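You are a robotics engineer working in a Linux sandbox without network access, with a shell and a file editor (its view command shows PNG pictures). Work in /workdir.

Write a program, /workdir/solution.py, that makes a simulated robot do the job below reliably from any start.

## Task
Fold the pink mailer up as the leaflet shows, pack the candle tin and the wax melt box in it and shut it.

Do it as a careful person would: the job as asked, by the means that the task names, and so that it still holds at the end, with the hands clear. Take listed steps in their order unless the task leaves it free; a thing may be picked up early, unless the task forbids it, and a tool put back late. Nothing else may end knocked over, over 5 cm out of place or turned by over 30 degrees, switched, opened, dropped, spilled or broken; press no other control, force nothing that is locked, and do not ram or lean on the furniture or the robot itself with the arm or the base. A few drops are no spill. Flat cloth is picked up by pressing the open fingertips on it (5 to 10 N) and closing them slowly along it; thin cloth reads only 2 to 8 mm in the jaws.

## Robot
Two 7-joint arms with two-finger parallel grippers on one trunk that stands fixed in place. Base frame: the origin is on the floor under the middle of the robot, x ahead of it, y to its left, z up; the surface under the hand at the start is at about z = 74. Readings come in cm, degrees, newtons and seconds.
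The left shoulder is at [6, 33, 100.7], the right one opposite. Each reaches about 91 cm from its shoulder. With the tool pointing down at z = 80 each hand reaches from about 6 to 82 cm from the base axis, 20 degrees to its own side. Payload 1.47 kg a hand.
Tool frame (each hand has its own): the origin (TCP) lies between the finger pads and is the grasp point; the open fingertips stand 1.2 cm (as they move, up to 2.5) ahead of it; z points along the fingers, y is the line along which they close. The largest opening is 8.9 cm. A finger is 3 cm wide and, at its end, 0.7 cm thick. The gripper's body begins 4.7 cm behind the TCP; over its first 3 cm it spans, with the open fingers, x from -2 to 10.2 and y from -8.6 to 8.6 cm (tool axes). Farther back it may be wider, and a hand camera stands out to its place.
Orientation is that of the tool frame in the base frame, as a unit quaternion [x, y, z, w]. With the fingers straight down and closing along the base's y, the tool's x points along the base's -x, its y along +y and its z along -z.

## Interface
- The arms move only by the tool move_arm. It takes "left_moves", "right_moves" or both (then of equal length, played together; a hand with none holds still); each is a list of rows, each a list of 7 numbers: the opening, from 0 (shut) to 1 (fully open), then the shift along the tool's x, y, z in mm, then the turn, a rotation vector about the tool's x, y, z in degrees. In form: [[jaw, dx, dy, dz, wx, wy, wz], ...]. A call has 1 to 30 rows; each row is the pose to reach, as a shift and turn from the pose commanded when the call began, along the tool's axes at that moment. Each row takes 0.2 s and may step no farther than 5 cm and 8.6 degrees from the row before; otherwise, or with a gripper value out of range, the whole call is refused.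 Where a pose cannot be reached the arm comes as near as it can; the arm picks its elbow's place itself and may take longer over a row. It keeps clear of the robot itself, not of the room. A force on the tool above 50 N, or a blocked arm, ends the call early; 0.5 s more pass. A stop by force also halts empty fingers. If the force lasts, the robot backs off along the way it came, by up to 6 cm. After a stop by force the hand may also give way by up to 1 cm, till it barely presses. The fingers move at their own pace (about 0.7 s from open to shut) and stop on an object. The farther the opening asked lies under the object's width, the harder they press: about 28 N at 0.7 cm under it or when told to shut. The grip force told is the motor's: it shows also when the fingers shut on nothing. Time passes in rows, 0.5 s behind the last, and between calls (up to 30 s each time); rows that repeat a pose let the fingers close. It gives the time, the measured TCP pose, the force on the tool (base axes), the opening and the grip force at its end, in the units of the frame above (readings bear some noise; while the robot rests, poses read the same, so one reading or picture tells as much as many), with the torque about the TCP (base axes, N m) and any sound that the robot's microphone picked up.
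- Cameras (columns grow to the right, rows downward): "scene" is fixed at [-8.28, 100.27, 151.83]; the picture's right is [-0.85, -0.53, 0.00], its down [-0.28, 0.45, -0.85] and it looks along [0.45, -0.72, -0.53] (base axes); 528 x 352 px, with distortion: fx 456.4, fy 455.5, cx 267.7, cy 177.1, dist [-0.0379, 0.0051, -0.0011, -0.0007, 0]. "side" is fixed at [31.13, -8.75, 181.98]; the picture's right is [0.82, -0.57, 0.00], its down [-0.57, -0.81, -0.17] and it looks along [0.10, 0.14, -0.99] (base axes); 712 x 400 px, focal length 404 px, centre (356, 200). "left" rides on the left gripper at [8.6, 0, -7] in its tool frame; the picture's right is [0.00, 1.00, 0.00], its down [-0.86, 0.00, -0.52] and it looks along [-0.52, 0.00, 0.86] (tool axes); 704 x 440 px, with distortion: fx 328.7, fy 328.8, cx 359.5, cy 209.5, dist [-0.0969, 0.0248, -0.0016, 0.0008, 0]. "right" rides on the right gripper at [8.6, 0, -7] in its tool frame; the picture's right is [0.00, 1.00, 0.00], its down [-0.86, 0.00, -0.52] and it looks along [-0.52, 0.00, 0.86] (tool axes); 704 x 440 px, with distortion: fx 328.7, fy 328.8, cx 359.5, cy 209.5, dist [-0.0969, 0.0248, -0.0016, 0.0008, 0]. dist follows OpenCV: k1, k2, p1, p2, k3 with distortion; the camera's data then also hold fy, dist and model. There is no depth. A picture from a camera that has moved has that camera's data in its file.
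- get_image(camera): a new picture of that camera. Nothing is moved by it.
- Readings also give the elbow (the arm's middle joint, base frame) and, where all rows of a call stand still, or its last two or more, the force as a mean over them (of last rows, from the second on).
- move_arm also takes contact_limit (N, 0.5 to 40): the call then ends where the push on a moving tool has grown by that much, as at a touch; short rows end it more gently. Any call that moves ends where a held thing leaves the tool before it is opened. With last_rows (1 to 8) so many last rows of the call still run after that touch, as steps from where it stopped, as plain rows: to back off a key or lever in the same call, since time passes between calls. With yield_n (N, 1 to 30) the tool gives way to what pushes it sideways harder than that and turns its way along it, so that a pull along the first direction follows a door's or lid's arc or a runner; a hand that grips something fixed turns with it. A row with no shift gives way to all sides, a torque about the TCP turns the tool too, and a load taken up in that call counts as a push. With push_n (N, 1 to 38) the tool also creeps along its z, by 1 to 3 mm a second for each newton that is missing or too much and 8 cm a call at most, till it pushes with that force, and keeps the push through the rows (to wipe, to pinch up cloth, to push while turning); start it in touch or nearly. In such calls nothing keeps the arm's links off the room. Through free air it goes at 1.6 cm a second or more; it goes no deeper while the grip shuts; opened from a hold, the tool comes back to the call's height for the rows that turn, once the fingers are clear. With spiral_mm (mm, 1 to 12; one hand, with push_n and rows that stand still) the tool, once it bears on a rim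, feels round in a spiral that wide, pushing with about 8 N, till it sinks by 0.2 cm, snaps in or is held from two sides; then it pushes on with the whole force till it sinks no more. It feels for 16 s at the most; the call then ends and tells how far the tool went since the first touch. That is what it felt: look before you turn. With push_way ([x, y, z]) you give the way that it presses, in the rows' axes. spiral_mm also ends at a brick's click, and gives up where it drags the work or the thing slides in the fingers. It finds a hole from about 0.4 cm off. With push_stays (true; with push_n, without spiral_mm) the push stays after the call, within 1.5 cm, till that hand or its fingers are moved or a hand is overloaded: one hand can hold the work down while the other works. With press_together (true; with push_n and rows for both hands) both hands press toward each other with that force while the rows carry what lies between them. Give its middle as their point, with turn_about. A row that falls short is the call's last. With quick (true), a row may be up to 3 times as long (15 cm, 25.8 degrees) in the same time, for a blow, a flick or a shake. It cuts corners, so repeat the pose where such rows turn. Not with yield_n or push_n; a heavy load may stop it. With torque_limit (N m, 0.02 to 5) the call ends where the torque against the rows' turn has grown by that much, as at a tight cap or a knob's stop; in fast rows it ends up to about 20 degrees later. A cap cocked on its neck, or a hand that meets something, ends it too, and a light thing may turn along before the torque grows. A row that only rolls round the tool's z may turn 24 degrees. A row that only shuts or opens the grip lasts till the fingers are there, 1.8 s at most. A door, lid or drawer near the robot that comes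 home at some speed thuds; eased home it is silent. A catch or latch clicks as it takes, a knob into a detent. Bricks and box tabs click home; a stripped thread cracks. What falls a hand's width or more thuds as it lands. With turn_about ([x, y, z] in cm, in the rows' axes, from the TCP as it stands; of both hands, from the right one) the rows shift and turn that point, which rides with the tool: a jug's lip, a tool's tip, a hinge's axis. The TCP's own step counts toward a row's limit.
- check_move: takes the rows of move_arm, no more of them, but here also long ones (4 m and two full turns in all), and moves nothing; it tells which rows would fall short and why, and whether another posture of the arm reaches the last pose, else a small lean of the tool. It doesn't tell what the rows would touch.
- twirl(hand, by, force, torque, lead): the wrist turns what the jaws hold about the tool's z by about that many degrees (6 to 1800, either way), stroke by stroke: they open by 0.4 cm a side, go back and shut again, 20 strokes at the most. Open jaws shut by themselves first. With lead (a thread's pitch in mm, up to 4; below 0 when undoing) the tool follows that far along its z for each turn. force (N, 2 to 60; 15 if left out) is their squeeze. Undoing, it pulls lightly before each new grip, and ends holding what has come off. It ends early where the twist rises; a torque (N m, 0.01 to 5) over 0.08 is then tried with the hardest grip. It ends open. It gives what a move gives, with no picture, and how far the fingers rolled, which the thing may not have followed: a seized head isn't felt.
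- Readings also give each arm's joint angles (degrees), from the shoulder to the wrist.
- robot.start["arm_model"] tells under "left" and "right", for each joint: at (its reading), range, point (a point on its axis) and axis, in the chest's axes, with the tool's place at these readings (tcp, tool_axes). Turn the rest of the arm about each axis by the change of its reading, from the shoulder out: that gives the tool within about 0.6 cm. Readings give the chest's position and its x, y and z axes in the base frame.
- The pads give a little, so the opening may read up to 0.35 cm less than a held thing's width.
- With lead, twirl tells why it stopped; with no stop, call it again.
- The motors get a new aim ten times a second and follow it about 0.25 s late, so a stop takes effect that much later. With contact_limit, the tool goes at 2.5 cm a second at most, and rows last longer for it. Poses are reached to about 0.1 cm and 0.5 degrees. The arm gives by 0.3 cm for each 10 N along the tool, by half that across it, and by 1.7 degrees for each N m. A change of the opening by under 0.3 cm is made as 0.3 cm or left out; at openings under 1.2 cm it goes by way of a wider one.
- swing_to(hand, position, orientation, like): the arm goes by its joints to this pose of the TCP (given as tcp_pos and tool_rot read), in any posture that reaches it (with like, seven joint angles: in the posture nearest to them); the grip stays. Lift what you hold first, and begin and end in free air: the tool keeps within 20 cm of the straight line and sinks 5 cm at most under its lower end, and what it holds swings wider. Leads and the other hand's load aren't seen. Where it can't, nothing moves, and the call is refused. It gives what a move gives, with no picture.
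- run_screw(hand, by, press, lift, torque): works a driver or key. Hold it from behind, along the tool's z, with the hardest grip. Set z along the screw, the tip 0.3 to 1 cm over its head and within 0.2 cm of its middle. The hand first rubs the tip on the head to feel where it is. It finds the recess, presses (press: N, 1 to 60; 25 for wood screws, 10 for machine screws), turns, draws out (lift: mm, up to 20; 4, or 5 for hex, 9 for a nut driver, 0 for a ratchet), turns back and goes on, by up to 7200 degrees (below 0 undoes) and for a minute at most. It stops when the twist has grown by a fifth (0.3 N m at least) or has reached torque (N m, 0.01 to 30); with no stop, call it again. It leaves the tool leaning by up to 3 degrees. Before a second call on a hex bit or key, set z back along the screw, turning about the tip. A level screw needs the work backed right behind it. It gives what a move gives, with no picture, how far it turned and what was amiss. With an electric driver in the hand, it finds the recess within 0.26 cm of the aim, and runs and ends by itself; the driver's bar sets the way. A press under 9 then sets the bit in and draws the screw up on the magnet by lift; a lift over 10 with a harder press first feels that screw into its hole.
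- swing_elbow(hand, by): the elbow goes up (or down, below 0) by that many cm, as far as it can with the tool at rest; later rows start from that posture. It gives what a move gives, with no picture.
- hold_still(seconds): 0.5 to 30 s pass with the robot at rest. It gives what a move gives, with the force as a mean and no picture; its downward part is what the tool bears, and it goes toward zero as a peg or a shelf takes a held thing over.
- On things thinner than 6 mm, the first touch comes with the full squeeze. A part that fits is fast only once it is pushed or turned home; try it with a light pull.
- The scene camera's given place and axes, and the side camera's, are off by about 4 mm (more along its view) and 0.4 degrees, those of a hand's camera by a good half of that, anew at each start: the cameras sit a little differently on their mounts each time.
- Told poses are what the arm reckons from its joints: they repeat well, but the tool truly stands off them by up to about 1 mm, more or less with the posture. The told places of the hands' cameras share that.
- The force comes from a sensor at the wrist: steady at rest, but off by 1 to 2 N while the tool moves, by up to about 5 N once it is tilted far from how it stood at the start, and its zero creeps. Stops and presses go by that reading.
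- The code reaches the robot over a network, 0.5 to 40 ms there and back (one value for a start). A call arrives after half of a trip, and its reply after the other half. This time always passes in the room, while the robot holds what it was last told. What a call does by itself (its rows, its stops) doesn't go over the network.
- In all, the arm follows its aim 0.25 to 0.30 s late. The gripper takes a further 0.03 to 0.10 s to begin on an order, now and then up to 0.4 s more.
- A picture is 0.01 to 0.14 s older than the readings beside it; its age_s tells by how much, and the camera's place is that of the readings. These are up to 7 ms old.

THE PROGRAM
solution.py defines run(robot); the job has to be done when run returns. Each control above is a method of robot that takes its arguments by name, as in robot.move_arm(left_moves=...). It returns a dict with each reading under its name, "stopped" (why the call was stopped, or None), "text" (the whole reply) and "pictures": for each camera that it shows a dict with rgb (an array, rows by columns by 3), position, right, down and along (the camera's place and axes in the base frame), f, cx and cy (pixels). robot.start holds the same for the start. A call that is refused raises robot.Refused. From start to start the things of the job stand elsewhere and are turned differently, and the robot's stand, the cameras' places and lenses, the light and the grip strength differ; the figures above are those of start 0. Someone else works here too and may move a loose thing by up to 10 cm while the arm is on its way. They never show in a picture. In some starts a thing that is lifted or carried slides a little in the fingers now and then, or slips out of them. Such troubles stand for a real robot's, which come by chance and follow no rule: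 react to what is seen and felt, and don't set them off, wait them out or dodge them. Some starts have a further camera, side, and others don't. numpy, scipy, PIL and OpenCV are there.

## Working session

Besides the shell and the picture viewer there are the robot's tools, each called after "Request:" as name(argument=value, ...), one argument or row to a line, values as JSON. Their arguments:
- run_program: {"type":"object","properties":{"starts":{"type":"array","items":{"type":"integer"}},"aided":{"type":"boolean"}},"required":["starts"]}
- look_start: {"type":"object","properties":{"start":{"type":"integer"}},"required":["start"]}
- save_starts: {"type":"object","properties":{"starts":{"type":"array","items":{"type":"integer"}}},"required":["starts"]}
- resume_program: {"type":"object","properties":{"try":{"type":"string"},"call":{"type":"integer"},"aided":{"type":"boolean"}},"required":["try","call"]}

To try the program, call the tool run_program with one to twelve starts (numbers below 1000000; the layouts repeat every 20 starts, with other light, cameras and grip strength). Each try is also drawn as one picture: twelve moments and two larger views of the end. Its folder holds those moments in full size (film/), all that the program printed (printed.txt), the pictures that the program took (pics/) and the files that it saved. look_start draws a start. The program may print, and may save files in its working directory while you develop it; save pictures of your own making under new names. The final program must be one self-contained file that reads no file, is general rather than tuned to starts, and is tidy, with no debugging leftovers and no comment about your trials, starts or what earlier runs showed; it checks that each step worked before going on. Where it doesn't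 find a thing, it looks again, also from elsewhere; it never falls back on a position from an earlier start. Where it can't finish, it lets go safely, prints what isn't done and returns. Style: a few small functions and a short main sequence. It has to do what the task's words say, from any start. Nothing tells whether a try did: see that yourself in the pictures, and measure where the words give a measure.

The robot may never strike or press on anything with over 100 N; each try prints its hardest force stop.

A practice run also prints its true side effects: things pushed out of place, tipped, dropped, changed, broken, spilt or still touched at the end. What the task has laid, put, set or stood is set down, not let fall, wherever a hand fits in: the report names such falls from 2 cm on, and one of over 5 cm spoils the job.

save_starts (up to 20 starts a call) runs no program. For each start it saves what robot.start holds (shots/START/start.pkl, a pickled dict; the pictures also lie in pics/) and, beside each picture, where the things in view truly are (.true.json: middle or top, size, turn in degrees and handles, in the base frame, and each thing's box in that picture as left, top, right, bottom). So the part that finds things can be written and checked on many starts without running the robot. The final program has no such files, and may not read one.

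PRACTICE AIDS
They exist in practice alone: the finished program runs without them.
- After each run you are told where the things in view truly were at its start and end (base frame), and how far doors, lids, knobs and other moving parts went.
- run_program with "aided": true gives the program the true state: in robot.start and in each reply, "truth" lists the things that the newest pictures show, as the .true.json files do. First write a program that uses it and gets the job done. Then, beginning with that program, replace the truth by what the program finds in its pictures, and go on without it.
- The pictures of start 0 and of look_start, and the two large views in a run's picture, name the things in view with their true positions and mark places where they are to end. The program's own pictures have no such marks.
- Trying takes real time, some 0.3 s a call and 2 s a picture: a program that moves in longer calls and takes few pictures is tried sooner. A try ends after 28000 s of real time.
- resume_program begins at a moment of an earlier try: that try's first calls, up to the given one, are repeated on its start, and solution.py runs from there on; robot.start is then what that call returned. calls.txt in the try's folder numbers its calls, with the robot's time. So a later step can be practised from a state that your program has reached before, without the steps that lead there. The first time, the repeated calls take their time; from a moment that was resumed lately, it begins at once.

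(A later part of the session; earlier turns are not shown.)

```bash
cd /workdir && ls runs | tail -20 && wc -l src/*.py && cat src/a_arms.py src/b_eyes.py
```

```text
056_start7
056_start8
057_start4
058_start4
059_start4
060_start4
061_start6
062_start6
064_start1
064_start11
064_start12
064_start13
064_start14
064_start16
064_start17
064_start18
064_start19
064_start3
064_start8
064_start9
  237 src/a_arms.py
  273 src/b_eyes.py
  376 src/c_skills.py
  361 src/d_main.py
 1247 total
"""Folds the pink mailer, packs the candle tin and the wax melt box in it and shuts it.

Lengths are in cm, angles in degrees, forces in N. In the mailer's own frame u runs from the
front wall toward the lid, v to the left and h up. Card springs back, so every crease is bent
past its final angle. After each step the hand cameras measure the mailer anew.
"""
import re
from contextlib import suppress
from functools import partial
from typing import Callable, NamedTuple

import cv2
import numpy as np
from scipy.ndimage import map_coordinates
from scipy.optimize import least_squares
from scipy.spatial.transform import Rotation

X, Y, Z = np.eye(3)
SIDE = {'left': 1, 'right': -1}
OTHER = {'left': 'right', 'right': 'left'}
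TABLE = 74.0
OPEN = 8.88


class Trouble(Exception):
    """A step did not go as planned."""


# ---------------------------------------------------------------- geometry

def sin(angle):
    return np.sin(np.radians(angle))


def cos(angle):
    return np.cos(np.radians(angle))


def rot(axis, angle):
    return Rotation.from_rotvec(np.radians(angle) * np.asarray(axis, float)).as_matrix()


def turn_between(a, b):
    """Rotation vector from orientation a to b, in a's axes."""
    return np.degrees(Rotation.from_matrix(a.T @ b).as_rotvec())


def tool(yaw, lean_u=0.0, lean_v=0.0):
    """Fingers down, the camera toward -u at yaw 0, the wrist leaning toward +u and +v."""
    return rot(Y, lean_u) @ rot(X, -lean_v) @ rot(Z, yaw) @ np.diag([-1.0, 1.0, -1.0])


def ray(angle):
    """Direction of a flap that lay along -u and has been raised by angle."""
    return np.array([-cos(angle), 0, sin(angle)])


class Frame:
    """An upright frame on the table; called with (u, v, h) it gives that point in base axes."""

    def __init__(self, x, y, yaw):
        self.x, self.y, self.yaw = x, y, yaw
        self.R = rot(Z, yaw)
        self.u, self.v = self.R @ X, self.R @ Y

    def __call__(self, u, v, h=0.0):
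        return np.array([self.x, self.y, TABLE]) + self.R @ [u, v, h]

    def local(self, point):
        return (point - self(0, 0)) @ self.R

    def sub(self, u, v, yaw):
        return Frame(*self(u, v)[:2], self.yaw + yaw)


class Pose(NamedTuple):
    """A hand's TCP, its orientation and the gap between its jaws."""
    p: np.ndarray
    R: np.ndarray
    gap: float

    def by(self, shift):
        return self._replace(p=self.p + shift)

    def jaws(self, gap):
        return self._replace(gap=gap)

    def about(self, point, axis, angle):
        turn = rot(axis, angle)
        return Pose(point + turn @ (self.p - point), turn @ self.R, self.gap)


def tip_length(gap):
    return np.interp(gap, np.linspace(0, OPEN, 9), [2.44, 2.5, 2.51, 2.46, 2.36, 2.21, 2.0, 1.68, 1.22])


def tip_at(point, R, gap, finger=0, x=0.0, back=0.0):
    """Pose with a finger's pad (+1 or -1; 0 is between them) at point, `back` behind its tip."""
    return Pose(point - R @ [x, finger * gap / 2, tip_length(gap) - back], R, gap)


def tip_on(point, push, R, gap, finger=0, x=0.0):
    """Pose whose finger (0: either) just touches the plane through point that faces `push`."""
    corners = np.array([(a, s * (gap / 2 + out), -back) for a in (-1.55, 1.55)
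                        for s in ((finger,) if finger else (1, -1))
                        for out, back in ((0, 0), (0.7, 0), (1.3, 0.8))])
    middle = np.array([x, finger * (gap / 2 + 0.35), 0])
    ahead = ((corners - middle) @ R.T @ push).max()
    return Pose(point - R @ (middle + tip_length(gap) * Z) - ahead * push, R, gap)


# ---------------------------------------------------------------- arms

def rows_between(a, b, step):
    """How many rows the way from pose a to pose b needs. Short ways go slower, lest the hand overshoot."""
    way, turn = np.linalg.norm(b.p - a.p), np.linalg.norm(turn_between(a.R, b.R))
    return int(np.ceil(max(1, way / step, min(way / 2.2, 4), turn / 8.3) - 1e-6))


def blend(a, b, t):
    return Pose(a.p + t * (b.p - a.p), a.R @ rot(turn_between(a.R, b.R), t), a.gap + t * (b.gap - a.gap))


class Arms:
    """Moves the hands through poses given in base axes."""

    def __init__(self, robot):
        self.robot, self.last, self.pressing, self.clicks = robot, robot.start, set(), 0
        self.pose = {h: self.measured(h, self.opening(h)) for h in SIDE}

    def call(self, control, **arguments):
        try:
            self.last = control(**arguments)
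        except self.robot.Refused as refusal:
            raise Trouble(refusal) from None
        self.clicks += self.last['text'].count('click')

    def measured(self, hand, gap):
        return Pose(np.array(self.last[hand + '_tcp_pos'], float),
                    Rotation.from_quat(self.last[hand + '_tool_rot']).as_matrix(), gap)

    def force(self, hand):
        return np.array(self.last.get(hand + '_mean force', self.last[hand + '_force']))

    def moment(self, hand):
        return np.array(self.last[hand + '_moment'])

    def opening(self, hand):
        return self.last[hand + '_opening']

    def grip(self, hand):
        return self.last[hand + '_grasp_force']

    def joints(self, hand):
        return self.last[hand + '_joint angles']

    def wait(self, seconds):
        self.call(self.robot.hold_still, seconds=seconds)

    def picture(self, camera):
        return self.robot.get_image(camera=camera)['pictures'][camera]

    def swing(self, hand, goal, like):
        self.call(self.robot.swing_to, hand=hand, position=goal.p.tolist(), like=[float(q) for q in like],
                  orientation=Rotation.from_matrix(goal.R).as_quat().tolist())
        self.pose[hand] = self.measured(hand, self.pose[hand].gap)

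    def go(self, hand, *poses, **options):
        return self.move({hand: poses}, **options)

    def move(self, paths, step=4.5, holding=False, **options):
        """Plays the hands' paths together. True if a touch, or the loss of what is held, ended them."""
        rows = {h: [self.pose[h]] for h in paths}
        for goals in zip(*paths.values()):
            starts = [rows[h][-1] for h in paths]
            count = max(rows_between(a, b, step) for a, b in zip(starts, goals))
            for h, a, b in zip(paths, starts, goals):
                rows[h] += [blend(a, b, (k + 1) / count) for k in range(count)]
                rows[h] += [b] * 2 * (count > 3)        # the arm needs a moment to settle after a long way
        rows = {h: poses[1:] for h, poses in rows.items()}
        while any(rows.values()):
            why = self.send({h: poses[:30] for h, poses in rows.items()}, options)
            if 'held thing' in why and not holding:
                done = int(re.search(r'row (\d+)', self.last['text']).group(1)) - 1
                return self.move({h: poses[done:] for h, poses in rows.items()}, step, **options)
            if 'held thing' in why or 'as was asked' in why:
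                return True
            if why:
                raise Trouble(why)
            rows = {h: poses[30:] for h, poses in rows.items()}
        return False

    def send(self, rows, options):
        """One call of move_arm; keeps track of the poses that the robot now holds."""
        moves = {h + '_moves': [[float(np.clip(q.gap / OPEN, 0, 1)),
                                 *(10 * (q.p - self.pose[h].p) @ self.pose[h].R).tolist(),
                                 *turn_between(self.pose[h].R, q.R).tolist()] for q in poses]
                 for h, poses in rows.items()}
        self.call(self.robot.move_arm, **moves, **options)
        why = self.last['stopped'] or ''
        for h in SIDE if why else rows:
            asked = rows[h][-1] if h in rows else self.pose[h]
            got, load = self.measured(h, asked.gap), np.linalg.norm(self.force(h))
            off, skew = np.linalg.norm(got.p - asked.p), np.linalg.norm(turn_between(asked.R, got.R))
            crept = 'push_n' in options or h in self.pressing
            self.pose[h] = got if why or crept or (load < 2.5 and (off > 0.15 or skew > 0.7)) else asked
            if 'push_n' in options:
                self.pressing.add(h)
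            elif load < 2.5 or why:
                self.pressing.discard(h)
            if not (why or crept) and (off > 1 + 0.1 * load or skew > 4):
                why = f'the {h} hand fell short'
        return why

    def lift(self, hand, height):
        self.go(hand, self.pose[hand].by(height * Z))

    def feel(self, hand, shift, force=4):
        """Moves slowly until the hand touches something. True if it did."""
        return self.go(hand, self.pose[hand].by(shift), step=0.2, contact_limit=force)

    def bear(self, hand, force, reach=2.0):
        """Lowers the hand onto what is under it. Gives the touch pose and the shift that presses with force."""
        if not self.feel(hand, -reach * Z, 5):
            raise Trouble(f'nothing under the {hand} hand')
        touch, before = self.pose[hand], self.force(hand)[2]
        self.go(hand, *[touch.by(-0.6 * Z)] * 3)
        f = self.force(hand)
        depth = 0.6 + (force - f[2]) / np.clip((f[2] - before) / 0.6, 10, 30)
        aside = f * [1, 1, 0] / max(f[2], 5) * force / 16
        return touch, aside * min(1, 0.5 / (np.linalg.norm(aside) + 1e-9)) - depth * Z

    def press(self, hand, force):
        touch, shift = self.bear(hand, force)
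        self.go(hand, *[touch.by(shift)] * 2)


# ---------------------------------------------------------------- the mailer's shape

def blank():
    """Each panel's parent, a point on its crease, the crease's axis and its outline when flat."""
    def strip(u0, u1, v0, v1):
        return [(u0, v0), (u1, v0), (u1, v1), (u0, v1)]

    tuck = [(23.51, 7.75), (27.8, 7.75), (28.8, 7.5), (29.5, 6.8), (29.75, 5.8)]
    ear = [(5.95, 9), (12.3, 9), (12.1, 11.8), (10.7, 14.2), (5.95, 14.2)]
    wing = [(12.8, 8.2), (22.8, 8.2), (20.8, 14.2), (17.45, 14.2), (14.7, 11.9), (13.75, 10.75), (13.1, 9.5)]
    inner = [(-5.4, 16.91), (5.4, 16.91), (5.05, 23.65), (-5.05, 23.65)]
    panels = {'base': (None, (0, 0), Y, strip(-5.65, 5.65, -9.33, 9.33)),
              'front wall': ('base', (-5.65, 0), Y, strip(-12.5, -5.65, -9, 9)),
              'back wall': ('base', (5.65, 0), -Y, strip(5.65, 12.55, -9, 9)),
              'lid': ('back wall', (12.55, 0), -Y, strip(12.55, 23.51, -8.2, 8.2)),
              'tuck flap': ('lid', (23.51, 0), -Y, tuck + [(u, -v) for u, v in tuck[::-1]])}
    for side, s in SIDE.items():
        for name, parent, crease, outline in (
                ('front ear', 'front wall', 9, [(-u, v) for u, v in ear]),
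                ('back ear', 'back wall', 9, ear),
                ('outer wall', 'base', 9.33, strip(-5.8, 5.8, 9.33, 16.23)),
                ('wall top', side + ' outer wall', 16.23, strip(-5.45, 5.45, 16.23, 16.91)),
                ('inner wall', side + ' wall top', 16.91, inner),
                ('lid wing', 'lid', 8.2, wing)):
            panels[f'{side} {name}'] = parent, (0, s * crease), s * X, [(u, s * v) for u, v in outline]
    return {name: (parent, np.array([*crease, 0.15]), axis, dotted(outline))
            for name, (parent, crease, axis, outline) in panels.items()}


def dotted(outline):
    corners = np.array([(u, v, 0.15) for u, v in outline])
    return np.vstack([np.linspace(a, b, int(np.linalg.norm(b - a)) + 1, endpoint=False)
                      for a, b in zip(corners, np.roll(corners, -1, 0))])


PANELS = blank()
PLACE = ['x', 'y', 'yaw']


def shape(state):
    """The panels' outlines and normals, for a state that holds the mailer's place and its creases' angles."""
    placed = {None: (rot(Z, state['yaw']), np.array([state['x'], state['y'], TABLE]))}
    panels = []
    for name, (parent, crease, axis, outline) in PANELS.items():
        R, t = placed[parent]
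        if state.get(name):
            fold = rot(axis, state[name])
            R, t = R @ fold, t + R @ (crease - fold @ crease)
        placed[name] = R, t
        panels.append((outline @ R.T + t, R[:, 2]))
    return panels


# ---------------------------------------------------------------- pictures

class View:
    """A picture, its camera and its colours. error is the camera's shift and turn on its mount."""

    def __init__(self, picture, error=np.zeros(6)):
        self.camera, self.error = picture, error
        self.colours = np.log(cv2.GaussianBlur(picture['rgb'].astype(np.float32), (0, 0), 0.8) + 4)
        red, green, blue = cv2.split(self.colours)
        self.red, self.gold, self.purple = red, green - 2 * blue, green - blue < -0.22
        reddish = (red > np.log(42)) & ((red - green > 0.22) | (red > np.log(252)))
        self.pink = reddish & (red + blue - 2 * green > 0.11) & (green - blue > -0.15)
        self.dark = (red < np.log(np.where(self.purple, 42, 66))) & ~self.pink      # mostly the fingers
        self.weight = np.where(self.pink, 1, np.where(self.dark, -0.1, -0.7)).astype(np.float32)
        self.depth = signed_distance(self.pink)

    def place(self):
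        axes = np.array([self.camera[k] for k in ('right', 'down', 'along')], float).T
        return self.camera['position'] + axes @ self.error[:3], axes @ rot(self.error[3:], 1)

    def pixels(self, points):
        c, (eye, axes) = self.camera, self.place()
        seen = (points - eye) @ axes
        x, y = np.moveaxis(seen[..., :2] / np.maximum(seen[..., 2:], 0.5), -1, 0)
        k1, k2, p1, p2 = c.get('dist', [0] * 5)[:4]
        r2 = np.minimum(x * x + y * y, 3)
        gain = 1 + k1 * r2 + k2 * r2 * r2
        x, y = x * gain + 2 * p1 * x * y + p2 * (r2 + 2 * x * x), y * gain + p1 * (r2 + 2 * y * y) + 2 * p2 * x * y
        return np.clip(np.stack([c['cx'] + c['f'] * x, c['cy'] + c.get('fy', c['f']) * y], -1), -2000, 2000)

    def sample(self, image, points, outside=np.nan):
        """The image's values where these points show."""
        return map_coordinates(image.astype(np.float32), np.moveaxis(self.pixels(points), -1, 0)[::-1],
                               order=1, cval=outside)

    def faces(self, panels):
        """Outlines of the panels' faces that look toward the camera."""
        eye = self.place()[0]
        return np.vstack([edge + 0.15 * normal * np.sign((eye - edge[0]) @ normal) for edge, normal in panels])

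    def silhouette(self, panels):
        mask = np.zeros(self.pink.shape, np.uint8)
        corners = np.round(16 * self.pixels(self.faces(panels))).astype(np.int32)
        for outline in np.split(corners, np.cumsum([len(edge) for edge, _ in panels])[:-1]):
            cv2.fillPoly(mask, [outline], 1, shift=4)
        return mask


def signed_distance(mask):
    """Pixels from the mask's border, negative inside."""
    inside, outside = (cv2.distanceTransform(m.astype(np.uint8), cv2.DIST_L2, 5) for m in (mask, ~mask))
    return np.where(mask, 0.5 - inside, outside - 0.5)


def climb(score, state, steps, halvings=4):
    """Pattern search for the state with the best score. Gives that score and the state."""
    best = score(state)
    for scale in 0.5 ** np.arange(halvings):
        before = None
        while before != best:
            before = best
            for key, step in steps.items():
                for sign in (1, -1):
                    trial = {**state, key: state.get(key, 0) + sign * scale * step}
                    value = score(trial)
                    if value > best + 3:
                        best, state = value, trial
    return best, state


def overlap(views):
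    """Scores a state by the pink pixels that the mailer would cover in it, less the others."""
    def score(state):
        panels = shape(state)
        return sum(cv2.sumElems(view.weight * view.silhouette(panels))[0] for view in views)
    return score


def match(views, state):
    """The share of the mailer's silhouette that is pink."""
    masks = [(view, (view.silhouette(shape(state)) > 0) & ~view.dark) for view in views]
    return sum(view.pink[mask].sum() for view, mask in masks) / max(sum(mask.sum() for _, mask in masks), 3000)


def search(views, state):
    """Looks for the mailer all over the table."""
    score = overlap(views)
    seeds = [{**state, 'x': x, 'y': y, 'yaw': yaw}
             for x in range(28, 62, 8) for y in range(-6, 34, 8) for yaw in (-45, -15, 15, 45)]
    fits = [climb(score, seed, {'x': 4, 'y': 4, 'yaw': 10}) for seed in sorted(seeds, key=score)[-4:]]
    return max(fits, key=lambda fit: fit[0])[1]


def refine(views, state, creases, cameras=()):
    """Fits the silhouette's border to the pink border. Each error in cameras is fitted too, in place."""
    keys = PLACE + list(creases)
    first = np.concatenate([[state.get(k, 0) for k in keys], *cameras])
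    spread = np.array([5, 5, 10] + [1.5] * len(creases) + [0.25] * 6 * len(cameras))

    def unpack(values):
        for error, part in zip(cameras, values[len(keys):].reshape(-1, 6)):
            error[:] = part
        return {**state, **dict(zip(keys, values))}

    def misfit(values, chosen):
        panels = shape(unpack(values))
        gaps = [view.sample(view.depth, view.faces(panels)[seen], 30) for view, seen in zip(views, chosen)]
        return np.concatenate([*gaps, (values - first) / spread])

    values = first
    for scale in (4, 1.5, 0.7):
        chosen = [border(view, shape(unpack(values))) for view in views]
        values = least_squares(misfit, values, lambda at, *args: slopes(misfit, at, spread / 100, *args),
                               (first - 4 * spread, first + 4 * spread), loss='cauchy', f_scale=scale,
                               max_nfev=12, args=(chosen,)).x
    return unpack(values)


def measure(views, before, expected, loose):
    """The mailer's state after a step that should have brought the expected changes."""
    score, steps = overlap(views), {'x': 2, 'y': 2, 'yaw': 4}

    def settle(state):
        for crease in sorted(set(expected) & loose):
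            state = max(({**state, crease: a} for a in (expected[crease], *range(0, 130, 4))),
                        key=lambda trial: score(trial) - 2 * abs(trial[crease] - expected[crease]))
        return refine(views, climb(score, state, {**steps, **dict.fromkeys(sorted(loose), 4)})[1], sorted(loose))

    guesses = [{**before, **expected}] + [before] * bool(expected)
    state = settle(max((climb(score, guess, steps) for guess in guesses), key=lambda fit: fit[0])[1])
    if match(views, state) < 0.93:
        state = max([state] + [settle(search(views, guess)) for guess in guesses], key=score)
    return state


def slopes(function, at, steps, *args):
    base = function(at, *args)
    return np.array([(function(at + shift, *args) - base) / shift.sum() for shift in np.diag(steps)]).T


def border(view, panels):
    """Which outline points lie on the silhouette's border, clear of the fingers."""
    points = view.faces(panels)
    solid = cv2.morphologyEx(view.silhouette(panels), cv2.MORPH_CLOSE, np.ones((5, 5), np.uint8))
    inside = view.sample(signed_distance(solid > 0), points)
    hidden = view.sample(cv2.blur(view.dark.astype(np.float32), (9, 9)), points)
    return (inside > -1.6) & (hidden < 0.3)


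def table_edge(views):
    """x of the table's front edge: the strongest step from dark to light."""
    xs = np.arange(15, 50, 0.05)
    grid = np.stack(np.meshgrid(xs, np.arange(-12, 36, 1.0), [TABLE], indexing='ij'), -1)[:, :, 0]
    steps = np.hstack([view.sample(np.exp(view.red), grid + 0.15 * X) - view.sample(np.exp(view.red), grid - 0.15 * X)
                       for view in views])
    seen = np.isfinite(steps)
    return xs[np.argmax(np.where(seen, steps, 0).sum(1) / np.maximum(seen.sum(1), 20))]


def table_grid(height, step):
    return np.stack(np.meshgrid(np.arange(16, 86, step), np.arange(-48, 46, step), [TABLE + height]), -1)[:, :, 0]


def clutter(view):
    """The table's points that the picture does not show to be bare: smooth and of the prevailing colour."""
    grid = table_grid(0, 1).reshape(-1, 3)
    contrast = cv2.morphologyEx(view.colours, cv2.MORPH_GRADIENT, np.ones((9, 9), np.uint8)).max(-1)
    odd = np.abs(view.colours - np.median(view.colours[~view.dark], axis=0)).max(-1)
    return grid[view.sample((contrast > 0.25) | (odd > 0.7) | view.pink, grid, 1) > 0.5]


class Sighting(Frame):
    """Where a thing lies, with u along it, and its width."""

    def __init__(self, x, y, yaw, width):
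        super().__init__(x, y, yaw)
        self.width = width


def find_tin(view, floor):
    """The tin shows as a pale disc in a golden ring."""
    ring = np.array([(cos(a), sin(a), 0) for a in range(0, 360, 20)])
    gold = np.where(view.purple | view.dark, np.nan, view.gold)

    def rim(centres, inner, outer):
        steps = [view.sample(gold, centres[..., None, :] + r * ring) for r in (inner, outer)]
        return np.nan_to_num(steps[1] - steps[0])

    def sharpness(at):
        return 3000 * np.minimum(rim(np.array([at['x'], at['y'], TABLE + floor + 2.6]), 2.3, 2.65), 0.5).mean()

    grid = table_grid(floor + 2.6, 0.35)
    near = np.linalg.norm(grid - view.place()[0], axis=-1) < 58
    grid = grid[near & (view.sample(view.red - view.pink, grid, 0) > np.log(70))]
    steps = np.sort(rim(grid, 1.75, 2.7), 1)
    scores = steps[:, 2] * (steps[:, 11] < 1.3)
    if scores.max(initial=0) < 0.25:
        return None
    x, y, _ = grid[scores.argmax()]
    return Sighting(**climb(sharpness, {'x': x, 'y': y}, {'x': 0.2, 'y': 0.2}, 3)[1], yaw=0, width=5.4)


def find_wax(view, floor):
    """The wax melt box shows as a purple cuboid that lies flat or, less likely, on its long edge."""
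    def score(at):
        box, half, flat = Sighting(**at), at['width'] / 2, at['width'] > 3
        corners = np.array([box(u, v, floor + h) for u in (-3.6, 3.6) for v in (-half, half)
                            for h in (0, 2 if flat else 4.6)])
        outline = cv2.convexHull(np.round(16 * view.pixels(corners)).astype(np.int32))
        covered = cv2.fillConvexPoly(np.zeros(weight.shape, np.uint8), outline, 1, shift=4) > 0
        return weight[covered].sum() * (1 if flat else 0.93)

    grid, weight = table_grid(floor + 1.5, 0.4), np.where(view.purple, 1, np.where(view.dark, 0, -0.7))
    share = cv2.blur(view.sample(view.purple, grid, 0), (11, 11))
    if share.max() < 0.4:
        return None
    x, y, _ = grid.reshape(-1, 3)[share.argmax()]
    fits = [climb(score, {'x': x, 'y': y, 'yaw': yaw, 'width': width}, {'x': 0.8, 'y': 0.8, 'yaw': 16}, 5)
            for yaw in (0, 60, 120) for width in (4.6, 2.0)]
    return Sighting(**max(fits, key=lambda fit: fit[0])[1])
```

```bash
cd /workdir && cat src/c_skills.py
```

```text
# ---------------------------------------------------------------- moving and holding the mailer

def hold(arms, hand, point, R, force=15):
    """Pins the card to the table with the shut fingers."""
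    spot = tip_on(point, -Z, R, 0)
    arms.go(hand, spot.by(9 * Z), spot.by(0.7 * Z))
    arms.press(hand, force)


def brace(arms, hand, M):
    """Steadies the box with two fingertips on a side wall's top."""
    s = SIDE[hand]
    spot = tip_at(M(-2.2, 8.85 * s, 7.5), M.R @ tool(270 * s, 0, 20 * s), 3.55, x=-1.55)
    arms.go(hand, spot.by(5 * Z + 4 * s * M.v), spot.by(0.7 * Z), spot.by(0.7 * Z))
    arms.press(hand, 14)


def clamp(arms, hand, M):
    """Steadies the box by gripping a finished side wall."""
    spot = tip_at(M(0.5, 9 * SIDE[hand], 3.5), M.R @ tool(0, -15), 3.5)
    arms.go(hand, spot.by(9 * Z), spot, spot.jaws(0.5), spot.jaws(0.5))


def drag(arms, M, goal):
    """Slides the flat blank toward goal under two fingers, which overshoot because they slip."""
    far = max(np.linalg.norm(goal(6, v) - M(6, v)) for v in (-12, 12))
    gain, u = min(1.3 + 0.3 / far, 14 / far), np.clip(50 - (M.x + goal.x) / 2, 0, 9)
    way = [Frame(*(np.array([M.x, M.y, M.yaw]) * (1 - t) + t * np.array([goal.x, goal.y, goal.yaw])))
           for t in np.linspace(0, gain, int(gain * far) + 3)]
    spots = {h: [tip_at(F(u, 11.5 * s), tool(270 * s), 0) for F in way] for h, s in SIDE.items()}
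    arms.move({h: [spots[h][0].by(4 * Z), spots[h][0].by(0.7 * Z)] for h in SIDE})
    arms.move({h: [arms.pose[h]] * 3 for h in SIDE}, push_n=7)
    arms.move({h: [q.by((arms.pose[h].p - q.p) * Z) for q in spots[h][1:] + spots[h][-1:]] for h in SIDE}, push_n=7)


def on_front_wall(M, hand, wall):
    return tip_at(M(-5.65, 3.2 * SIDE[hand], 0.15) + 4.3 * M.R @ ray(wall), M.R @ tool(270, wall - 90), 0)


def seize_front(arms, hand, M, wall):
    """Grips the raised front wall, coming from the front to keep clear of the lid."""
    grip = on_front_wall(M, hand, wall)
    above = grip.by(4.5 * M.R @ ray(wall)).jaws(3.8)
    arms.go(hand, above.by(3 * Z - 3 * M.u), above, grip.jaws(3.8), grip, grip)
    if arms.opening(hand) < 0.12:
        raise Trouble('the fingers missed the front wall')


def release_front(arms, hand):
    loose = arms.pose[hand].jaws(3)
    above = loose.by(-4.5 * loose.R @ Z)
    arms.go(hand, loose, loose, above, above.by(3 * Z - 3 * X))


def tow(arms, M, wall, goal):
    """Slides the mailer to goal by its front wall."""
    seize_front(arms, 'right', M, wall)
    arms.go('right', on_front_wall(goal, 'right', wall), step=1.2)
    release_front(arms, 'right')


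# ---------------------------------------------------------------- folding

def raise_front(arms, M, angle):
    """A slanted pad catches the front wall's edge, which has to overhang or stand up, and sweeps it over."""
    F = M.sub(-5.65, -3.2, 0)
    R = F.R @ tool(270, -22)

    def pose(a, deeper=0.0):
        reach, face = np.interp(a, [35, 60], [1.3, 1.6]), 0.15 * Z - 0.15 * ray(a + 90)
        back = reach if a < 68 else 0
        point = face + (6.85 - reach + back) * ray(a) + deeper * ray(max(a, 68) + 90)
        return tip_at(F(*point), R, 4.44, -1, back=back)

    ready = pose(angle, -0.35 - angle / 30)
    sweep = [a for a in (*range(0, 50, 5), *range(50, 140, 10), 136, 140, 140) if a >= angle]
    arms.go('right', ready.by(-10 * R @ Z))     # the jaws narrow first, to fit between table and robot
    arms.go('right', ready.by(-2 * R @ Z), ready, *[pose(a, 0.2) for a in sweep])
    arms.wait(7)
    arms.go('right', *[pose(a) for a in range(130, 60, -10)])


def prise(arms, hand, F, length, yaw, angle=0.0, top=45, dwell=0):
    """One fingertip pins a flap at its crease, the other pad grips its free edge, and the hand rocks back.

    F lies on the crease with u pointing away from the flap."""
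    pivot, tilt = np.array([0.9 if angle else 0.6, 0, 0.3]), 0.0 if angle else -1.8

    def span(lean):
        along, edge = rot(Y, lean) @ X, pivot + rot(Y, lean) @ [-0.6, 0, length * sin(angle)] - 0.15 * Z
        return along @ edge + np.sqrt((along @ edge) ** 2 - edge @ edge + length ** 2)

    def pose(lean, shift, slack):
        pin = F(*(pivot + rot(Y, lean) @ [-0.6, 0, 0])) + shift
        at = tip_at(pin, F.R @ tool(yaw, lean + tilt), span(lean) + max(slack, -0.2), -1 if yaw == 90 else 1)
        return at.jaws(span(0 if lean < 25 or top < 30 else top) + slack)

    arms.go(hand, pose(0, 8 * Z, 0.4), *[pose(0, 0.6 * Z, 0.4)] * 2)
    free, unloaded = arms.force(hand), arms.moment(hand)
    if not arms.feel(hand, -1.6 * Z):
        raise Trouble('no table under the fingers')
    level, light = (arms.pose[hand].p - pose(0, 0 * Z, 0.4).p) * Z, arms.force(hand) - free
    probe = level - 0.45 * Z
    arms.go(hand, *[pose(0, probe, 0.4)] * 3)

    # The probing press tells how deep 20 N lie and whether both fingertips bear.
    f, m = arms.force(hand) - free, arms.moment(hand) - unloaded
    stiffness, load = np.clip((f[2] - light[2]) / 0.39, 12, 40), max(f[2], 5)
    down = probe - (20 - f[2]) / stiffness * Z + f * [1, 1, 0] / load * 0.67
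    if not angle:
        lever = (m @ F.v + 0.02 * f @ F.u) / load / 0.035
        more = np.clip(0.6 * (lever + 0.4), -0.5, 1.0)
        tilt, down = tilt + more, down - 0.06 * more * Z
    arms.go(hand, pose(0, probe, 0.4), *[pose(0, probe, -0.1)] * 2, pose(0.3, (down + probe) / 2, -0.1),
            *[pose(0.6, down, -0.55)] * 2)

    leans = [*np.arange(1.5, 24, 1.5), *np.linspace(24, top, 8 if top > 30 else 2), *[top] * 7]
    lost = arms.go(hand, *[pose(a, down + F.u * min(0.7, a / 10, 0.2 + a / 50), -0.55) for a in leans], holding=True)
    if dwell and not lost:
        arms.wait(dwell)
    if lost or arms.grip(hand) < 3:
        raise Trouble('the edge slipped off the pad')
    rest = max(2, top - 0.42 * (top + angle) - 4)
    arms.go(hand, *[pose(a, down + 0.4 * F.u, -0.55) for a in np.linspace(top, rest, 5)[1:]],
            pose(rest, (down + level) / 2, 0.3), *[pose(rest, level + h * Z, 1.4) for h in (0.3, 0.5, 6)])


def raise_back(arms, M, wall, tuck):
    """Takes the raised tuck flap, at angle tuck to the table, and pulls lid and back wall over with it."""
    def hinge(a):
        return M(5.65, 0, 0.15) + 17.9 * M.R @ ray(180 - a)

    upright, depth = max(75, tuck), min(3.2, 17.9 * sin(wall) + 6.24 * sin(tuck) + 0.1)
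    R = M.R @ tool(90, 90 - upright)

    def seize(a, slack=0.0):
        edge = hinge(wall) + M.R @ (6.24 * ray(180 - a) + 0.15 * ray(270 - a))
        gap = (depth * sin(upright - a) + 0.3) / cos(upright - a) if a < upright else 0
        return tip_at(edge - slack * R @ Y, R, gap + 2 * slack, -1, back=depth)

    def pull(a, bend=None):
        bend = bend or np.interp(a, [0, 75, 140], [75, 100, 103])
        return seize(upright).about(hinge(wall), -M.v, bend - upright).by(hinge(a) - hinge(wall)).jaws(0)

    arms.go('left', seize(tuck, 1.5).by(6 * Z), seize(tuck, 1.5), seize(tuck, 0.4),
            *[seize(a, -0.2) for a in np.linspace(tuck, upright, 7)], *[pull(wall, upright)] * 2)
    if arms.opening('left') < 0.12:
        raise Trouble('the fingers missed the tuck flap')
    if arms.go('left', *[pull(a) for a in np.linspace(wall, 143, 30)[1:]], pull(143), holding=True):
        raise Trouble('the tuck flap slipped')
    arms.wait(7)
    arms.go('left', *[pull(a, 103) for a in np.linspace(135, 83, 9)], *[pull(83, 90)] * 2)
    arms.go('left', *[pull(83, 90).jaws(3.5)] * 2, pull(83, 90).jaws(3.5).by(6 * Z))


def bend_ear(arms, hand, M, end, wall, top):
    """The shut fingers sweep an ear of the front (end -1) or back (end 1) wall inward."""
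    s = SIDE[hand]
    inward, out = M.R @ (ray(wall + 90) * [-end, 1, 1]), s * M.v
    hinge = M(5.65 * end, 9 * s, 0.15) + 3.6 * M.R @ (ray(wall) * [-end, 1, 1])

    def pose(a, clear=0.0):
        push = cos(a) * inward - sin(a) * out
        R = M.R @ rot(Z, s * end * np.interp(a, [60, 160], [0, 20])) @ tool(90 * s, 0, 58 * s)
        return tip_on(hinge + 3.8 * (cos(a) * out + sin(a) * inward) - (0.15 + clear) * push, push, R, 0, x=1.55)

    ready = pose(0, 0.9)
    arms.go(hand, ready.by(8 * out + 6 * Z), ready.by(3 * out + 1.5 * Z), ready,
            *[pose(a) for a in np.linspace(0, top, 13)], pose(top))
    arms.wait(5)
    arms.go(hand, *[pose(a) for a in np.linspace(top, 70, 6)], pose(70, 0.5).by(7 * out + 4 * Z))


def pull_upright(arms, hand, M, front, back):
    """Two fingertips on the ears' top edges draw the leaning front and back walls upright."""
    s = SIDE[hand]

    def pose(t):
        (u0, h0), (u1, h1) = [(5.65 + 5.7 * cos(a) - 4.1 * sin(a), 0.15 + 5.7 * sin(a) + 4.1 * cos(a))
                              for a in (front + t * (92 - front), back + t * (92 - back))]
        R = M.R @ tool(270 * s, -np.degrees(np.arctan2(h1 - h0, u0 + u1)), 6 * s)
        return tip_at(M((u1 - u0) / 2, 9.4 * s, (h0 + h1) / 2), R, min(OPEN, u0 + u1 - 1))

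    arms.go(hand, arms.pose[hand].by(11 * Z), pose(0).by(5 * Z), *[pose(0).by(0.7 * Z)] * 2)
    touch, shift = arms.bear(hand, 14)
    down = (touch.p + shift - pose(0).p) * Z
    arms.go(hand, *[pose(min(t, 1)).by(down) for t in np.arange(0, 1.5, 0.2)])


class SideWall:
    """Rolls a side wall up and over. Its shape is given by the outer wall's angle and the inner wall's bend."""

    def __init__(self, arms, hand, M):
        self.arms, self.hand, self.s, self.clicks = arms, hand, SIDE[hand], arms.clicks
        self.F = M.sub(0.5, 9.33 * self.s, -90 * self.s)

    def pose(self, outer, bend, lean, over, gap=0.0, deeper=0.0):
        """The leading finger against the inner wall, reaching `over` past its edge."""
        top = max(min(12, bend / 4), bend - 130)
        edge = 0.15 * Z + 6.9 * ray(outer) + 0.68 * ray(outer + top) + 6.74 * ray(outer + bend)
        slope = max(outer + bend, 90 + lean)
        point = edge - 0.15 * ray(outer + bend + 90) - over * ray(slope) + deeper * ray(slope + 90)
        R = self.F.R @ tool(90 * self.s, lean, -self.s * np.interp(bend, [110, 150], [0, 22]))
        return tip_on(self.F(*point), self.F.R @ ray(slope + 90), R, gap, -self.s)

    def astride(self, bend):
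        """As pose, with the trailing finger backing the upright outer wall."""
        lean, clear, gap = np.interp(bend, [75, 135], [-35, 0]), np.interp(bend, [65, 90], [0.8, 0]), 4.4
        for _ in range(6):
            p, R, _ = self.pose(90, bend, lean, 2.5, gap)
            u = max(self.F.local(p + R @ [x, self.s * gap / 2, tip_length(gap)])[0] for x in (-1.55, 1.55))
            gap = float(np.clip(gap + (u + 0.15 + clear) / cos(lean), 0, OPEN))
        return self.pose(90, bend, lean, 2.5, gap)

    def lift(self, outer, bend):
        """Gets behind the inner wall's raised edge and pushes the whole wall up."""
        def pose(a, deeper):
            return self.pose(a, np.interp(a, [outer, 70], [bend, 60]), np.interp(a, [0, 30], [-25, -35]),
                             np.interp(a, [0, 25], [1.0, 2.5]), np.interp(a, [30, 70], [0, 6.4]), deeper)

        sweep = [pose(a, np.interp(a - outer, [6, 24], [0.7, 0.15]))
                 for a in (*range(3, 24, 3), *np.linspace(24, 90, 10), 90) if a > outer]
        self.arms.go(self.hand, *[pose(outer, -1.2).by(h * Z) for h in (9, 2, 0.7)],
                     pose(outer, -0.2).by(0.15 * Z), pose(outer, 0.4), *sweep)
        self.arms.go(self.hand, *[self.astride(b) for b in (*range(68, 111, 7), 110)])

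    def catch(self, outer):
        """Stands a rolled wall up again that has sprung half open."""
        way = [self.astride(110).about(self.F(0, 0, 0.15), self.F.v, a - 90) for a in np.linspace(outer - 10, 90, 12)]
        self.arms.go(self.hand, way[0].by(-8 * way[0].R @ Z), *way)

    def roll(self):
        p, R, gap = self.astride(150)
        high = self.F.local(p + R @ Z * tip_length(gap))[2]
        pinch = [tip_at(self.F(max(w, 1) / 2 - 0.15, 0, h), R, w) for w, h in np.linspace((gap, high), (0.75, 2.7), 7)]
        self.arms.go(self.hand, *[self.astride(b) for b in np.linspace(110, 150, 7)[1:]], *pinch, pinch[-1])
        if self.arms.opening(self.hand) < 0.85:
            raise Trouble('the wall is not in the jaws')

    def lock(self):
        """Presses the wall's top straight down with the palm until both tabs click; eases off if they stick."""
        arms, hand = self.arms, self.hand
        for k in range(1, 22):
            if arms.clicks >= self.clicks + 2:
                break
            missing = arms.force(hand) - (44 if k % 8 else 5) * Z
            arms.go(hand, *[arms.pose[hand].by(missing / 30)] * 2, step=0.25, holding=True)
        eased = arms.measured(hand, 0.75).by(0.2 * Z)
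        arms.go(hand, eased, eased, *[eased.jaws(2.7)] * 2)


def along_lid(M, angle):
    """Direction up a lid that has been shut by angle."""
    return M.R @ ray(90 - angle)


def lid_hinge(M):
    return M(5.65, 0, 0.15) + 6.9 * along_lid(M, -2)


def bend_tuck(arms, hand, M, lid, tuck):
    """Grips the tuck flap from the side and twists it forward about its crease."""
    s, crease = SIDE[hand], lid_hinge(M) + 10.96 * along_lid(M, lid)
    R = M.R @ rot(Y, -lid - tuck) @ tool(270 * s, 0, 60 * s)
    grip = tip_at(crease + 3.2 * along_lid(M, lid + tuck) + 5 * s * M.v, R, 0)
    arms.go(hand, grip.by(-9 * R @ Z).jaws(4.4), *[grip.jaws(4.4)] * 2, grip, grip)
    if arms.opening(hand) < 0.12:
        raise Trouble('the fingers missed the tuck flap')
    twist = [grip.about(crease, -M.v, min(a, 100) - tuck) for a in np.arange(tuck, 125, 7.7)]
    if arms.go(hand, *twist, holding=True):
        raise Trouble('the tuck flap slipped')
    arms.wait(2)
    back = [grip.about(crease, -M.v, a - tuck) for a in np.linspace(100, 55, 7)]
    loose = back[-1].jaws(2.7)
    arms.go(hand, *back, loose, loose, loose.by(-9 * loose.R @ Z))


def bend_wing(arms, hand, M, lid):
    """One finger sweeps a wing forward and in while the other backs the lid."""
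    s = SIDE[hand]
    out, ahead, R = s * M.v, along_lid(M, lid + 90), M.R @ tool(270 * s, 0, 55 * s)
    hinge = lid_hinge(M) + 7 * along_lid(M, lid) + 8.2 * out

    def pose(a, clear=0.0):
        push, gap = cos(a) * ahead - sin(a) * out, 4.4 * sin(max(a, 90)) + np.interp(a, [90, 125], [1.4, 0.3])
        return tip_on(hinge + 4.4 * (cos(a) * out + sin(a) * ahead) - (0.15 + clear) * push, push, R, gap, -s, -1.55)

    arms.go(hand, pose(0, 1).by(7 * out + 5 * Z), pose(0, 1), *[pose(a) for a in range(0, 161, 10)], pose(160))
    arms.wait(6)
    arms.go(hand, *[pose(a) for a in range(160, 99, -15)], pose(90, 0.5), pose(90, 0.5).by(8 * out + 3 * Z))


def shut_lid(arms, hand, M, start, tuck):
    """One finger leads the tuck flap down behind the front wall, then the other presses the lid home."""
    s = SIDE[hand]
    way = np.array([(0, tuck, 3.5, 0), (12, tuck + 6, 3.5, 0), (25, 68, 3.5, 0), (35, 78, 3.5, 0), (42, 90, 3.5, 5),
                    (48, 103, 3.4, 12), (53, 110, 3.2, 18), (61, 111, 3.0, 25), (67, 109, 2.9, 28)])
    way[:, :2] = np.maximum(way[:, :2], [start, tuck])

    def lead(t):
        lid, flap, reach, lean = [np.interp(t, range(len(way)), column) for column in way.T]
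        crease, over = lid_hinge(M) + 10.96 * along_lid(M, lid), along_lid(M, lid - 90)
        point = crease + reach * along_lid(M, lid + flap) + 0.15 * along_lid(M, lid + flap - 90)
        gap = 5.0 if t <= 4 else ((point - crease) @ over - 0.15) / (along_lid(M, 90 + lean) @ over)
        return tip_at(point, M.R @ tool(270 * s, -lean), gap, -s)

    def press(lid):
        point = lid_hinge(M) + 7.3 * along_lid(M, lid) + 0.15 * along_lid(M, lid - 90)
        return tip_on(point, along_lid(M, lid + 90), M.R @ tool(270 * s, np.interp(lid, [67, 80], [-28, 0])), 6.66, s)

    if start < 68:
        arms.go(hand, lead(0).by(7 * Z + 16 * s * M.v), lead(0).by(7 * Z), lead(0).by(Z))
        arms.go(hand, *[lead(t) for t in np.arange(0, 8.3, 0.25)])
    else:
        arms.go(hand, press(68).by(5 * Z))
    arms.go(hand, *[press(a) for a in (*np.linspace(68, 89, 12), 89, 92, 92, 92)])
    arms.wait(8)
    arms.go(hand, press(88), press(84), step=1.5)


# ---------------------------------------------------------------- the goods

class Good(NamedTuple):
    """A thing to pack. It is gripped across its width, offset toward the robot, with the hand pitched back."""
    name: str
    find: Callable
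    radius: float
    symmetry: float
    heading: float      # the hand's preferred yaw, from the arm's direction
    offset: float
    pitch: float

    def grip(self, F, width, floor=0.0):
        point = F(-self.offset, 0, floor + 0.45 + 1.55 * sin(self.pitch))
        return tip_at(point, F.R @ tool(0, -self.pitch), width)

    def turned(self, F, yaw):
        """The same sighting, turned by the thing's symmetry to the nearest to yaw."""
        return Sighting(F.x, F.y, F.yaw + self.symmetry * round((yaw - F.yaw) / self.symmetry), F.width)


TIN = Good('candle tin', find_tin, 2.7, 1, -90, 0.0, 18)
WAX = Good('wax melt box', find_wax, 4.3, 180, -116, 1.0, 5)


def take(arms, good, F):
    around = good.grip(F, F.width).jaws(F.width + 2.2)
    arms.go('right', *[around.by(3.2 * Z)] * 2)
    if arms.go('right', around, step=0.5, contact_limit=8):
        raise Trouble('the fingers met something')
    arms.go('right', *[around.jaws(F.width - 0.8)] * 3)
    if abs(arms.opening('right') - F.width) > 0.45:
        raise Trouble(f'the {good.name} is not in the jaws')


def carry(arms, good, F, frames, height):
    """Lifts the thing from F, carries it through the frames and sets it down at the last one."""
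    way = [good.grip(place, F.width, height) for place in (F, Frame(F.x, F.y, max(F.yaw, -120)), *frames)]
    way += [good.grip(frames[-1], F.width, 2.0)] * 2
    lost = arms.go('right', *[pose.jaws(F.width - 0.8) for pose in way], step=3, holding=True)
    if lost or arms.opening('right') < F.width - 0.45:
        raise Trouble(f'the {good.name} slipped out')
    arms.feel('right', -3 * Z)
    loose = arms.pose['right'].jaws(F.width + 0.6)
    arms.go('right', loose, loose, loose.by(11 * Z))


def shove(arms, M, u, v, s):
    """The shut fingers push the tin from (u, v) toward the box's side s."""
    def pose(tin, h):
        return tip_at(M(u, tin - 4.5 * s, h), M.R @ tool(0, -18, 15 * s), 0)

    arms.go('right', *[pose(v - 0.6 * s, 11)] * 3, pose(v - 0.6 * s, 1.4), pose(v, 1.4))
    arms.go('right', *[pose(5.4 * s, 1.4)] * 2, pose(4.6 * s, 1.5), pose(4.6 * s, 12), step=1.0)
```

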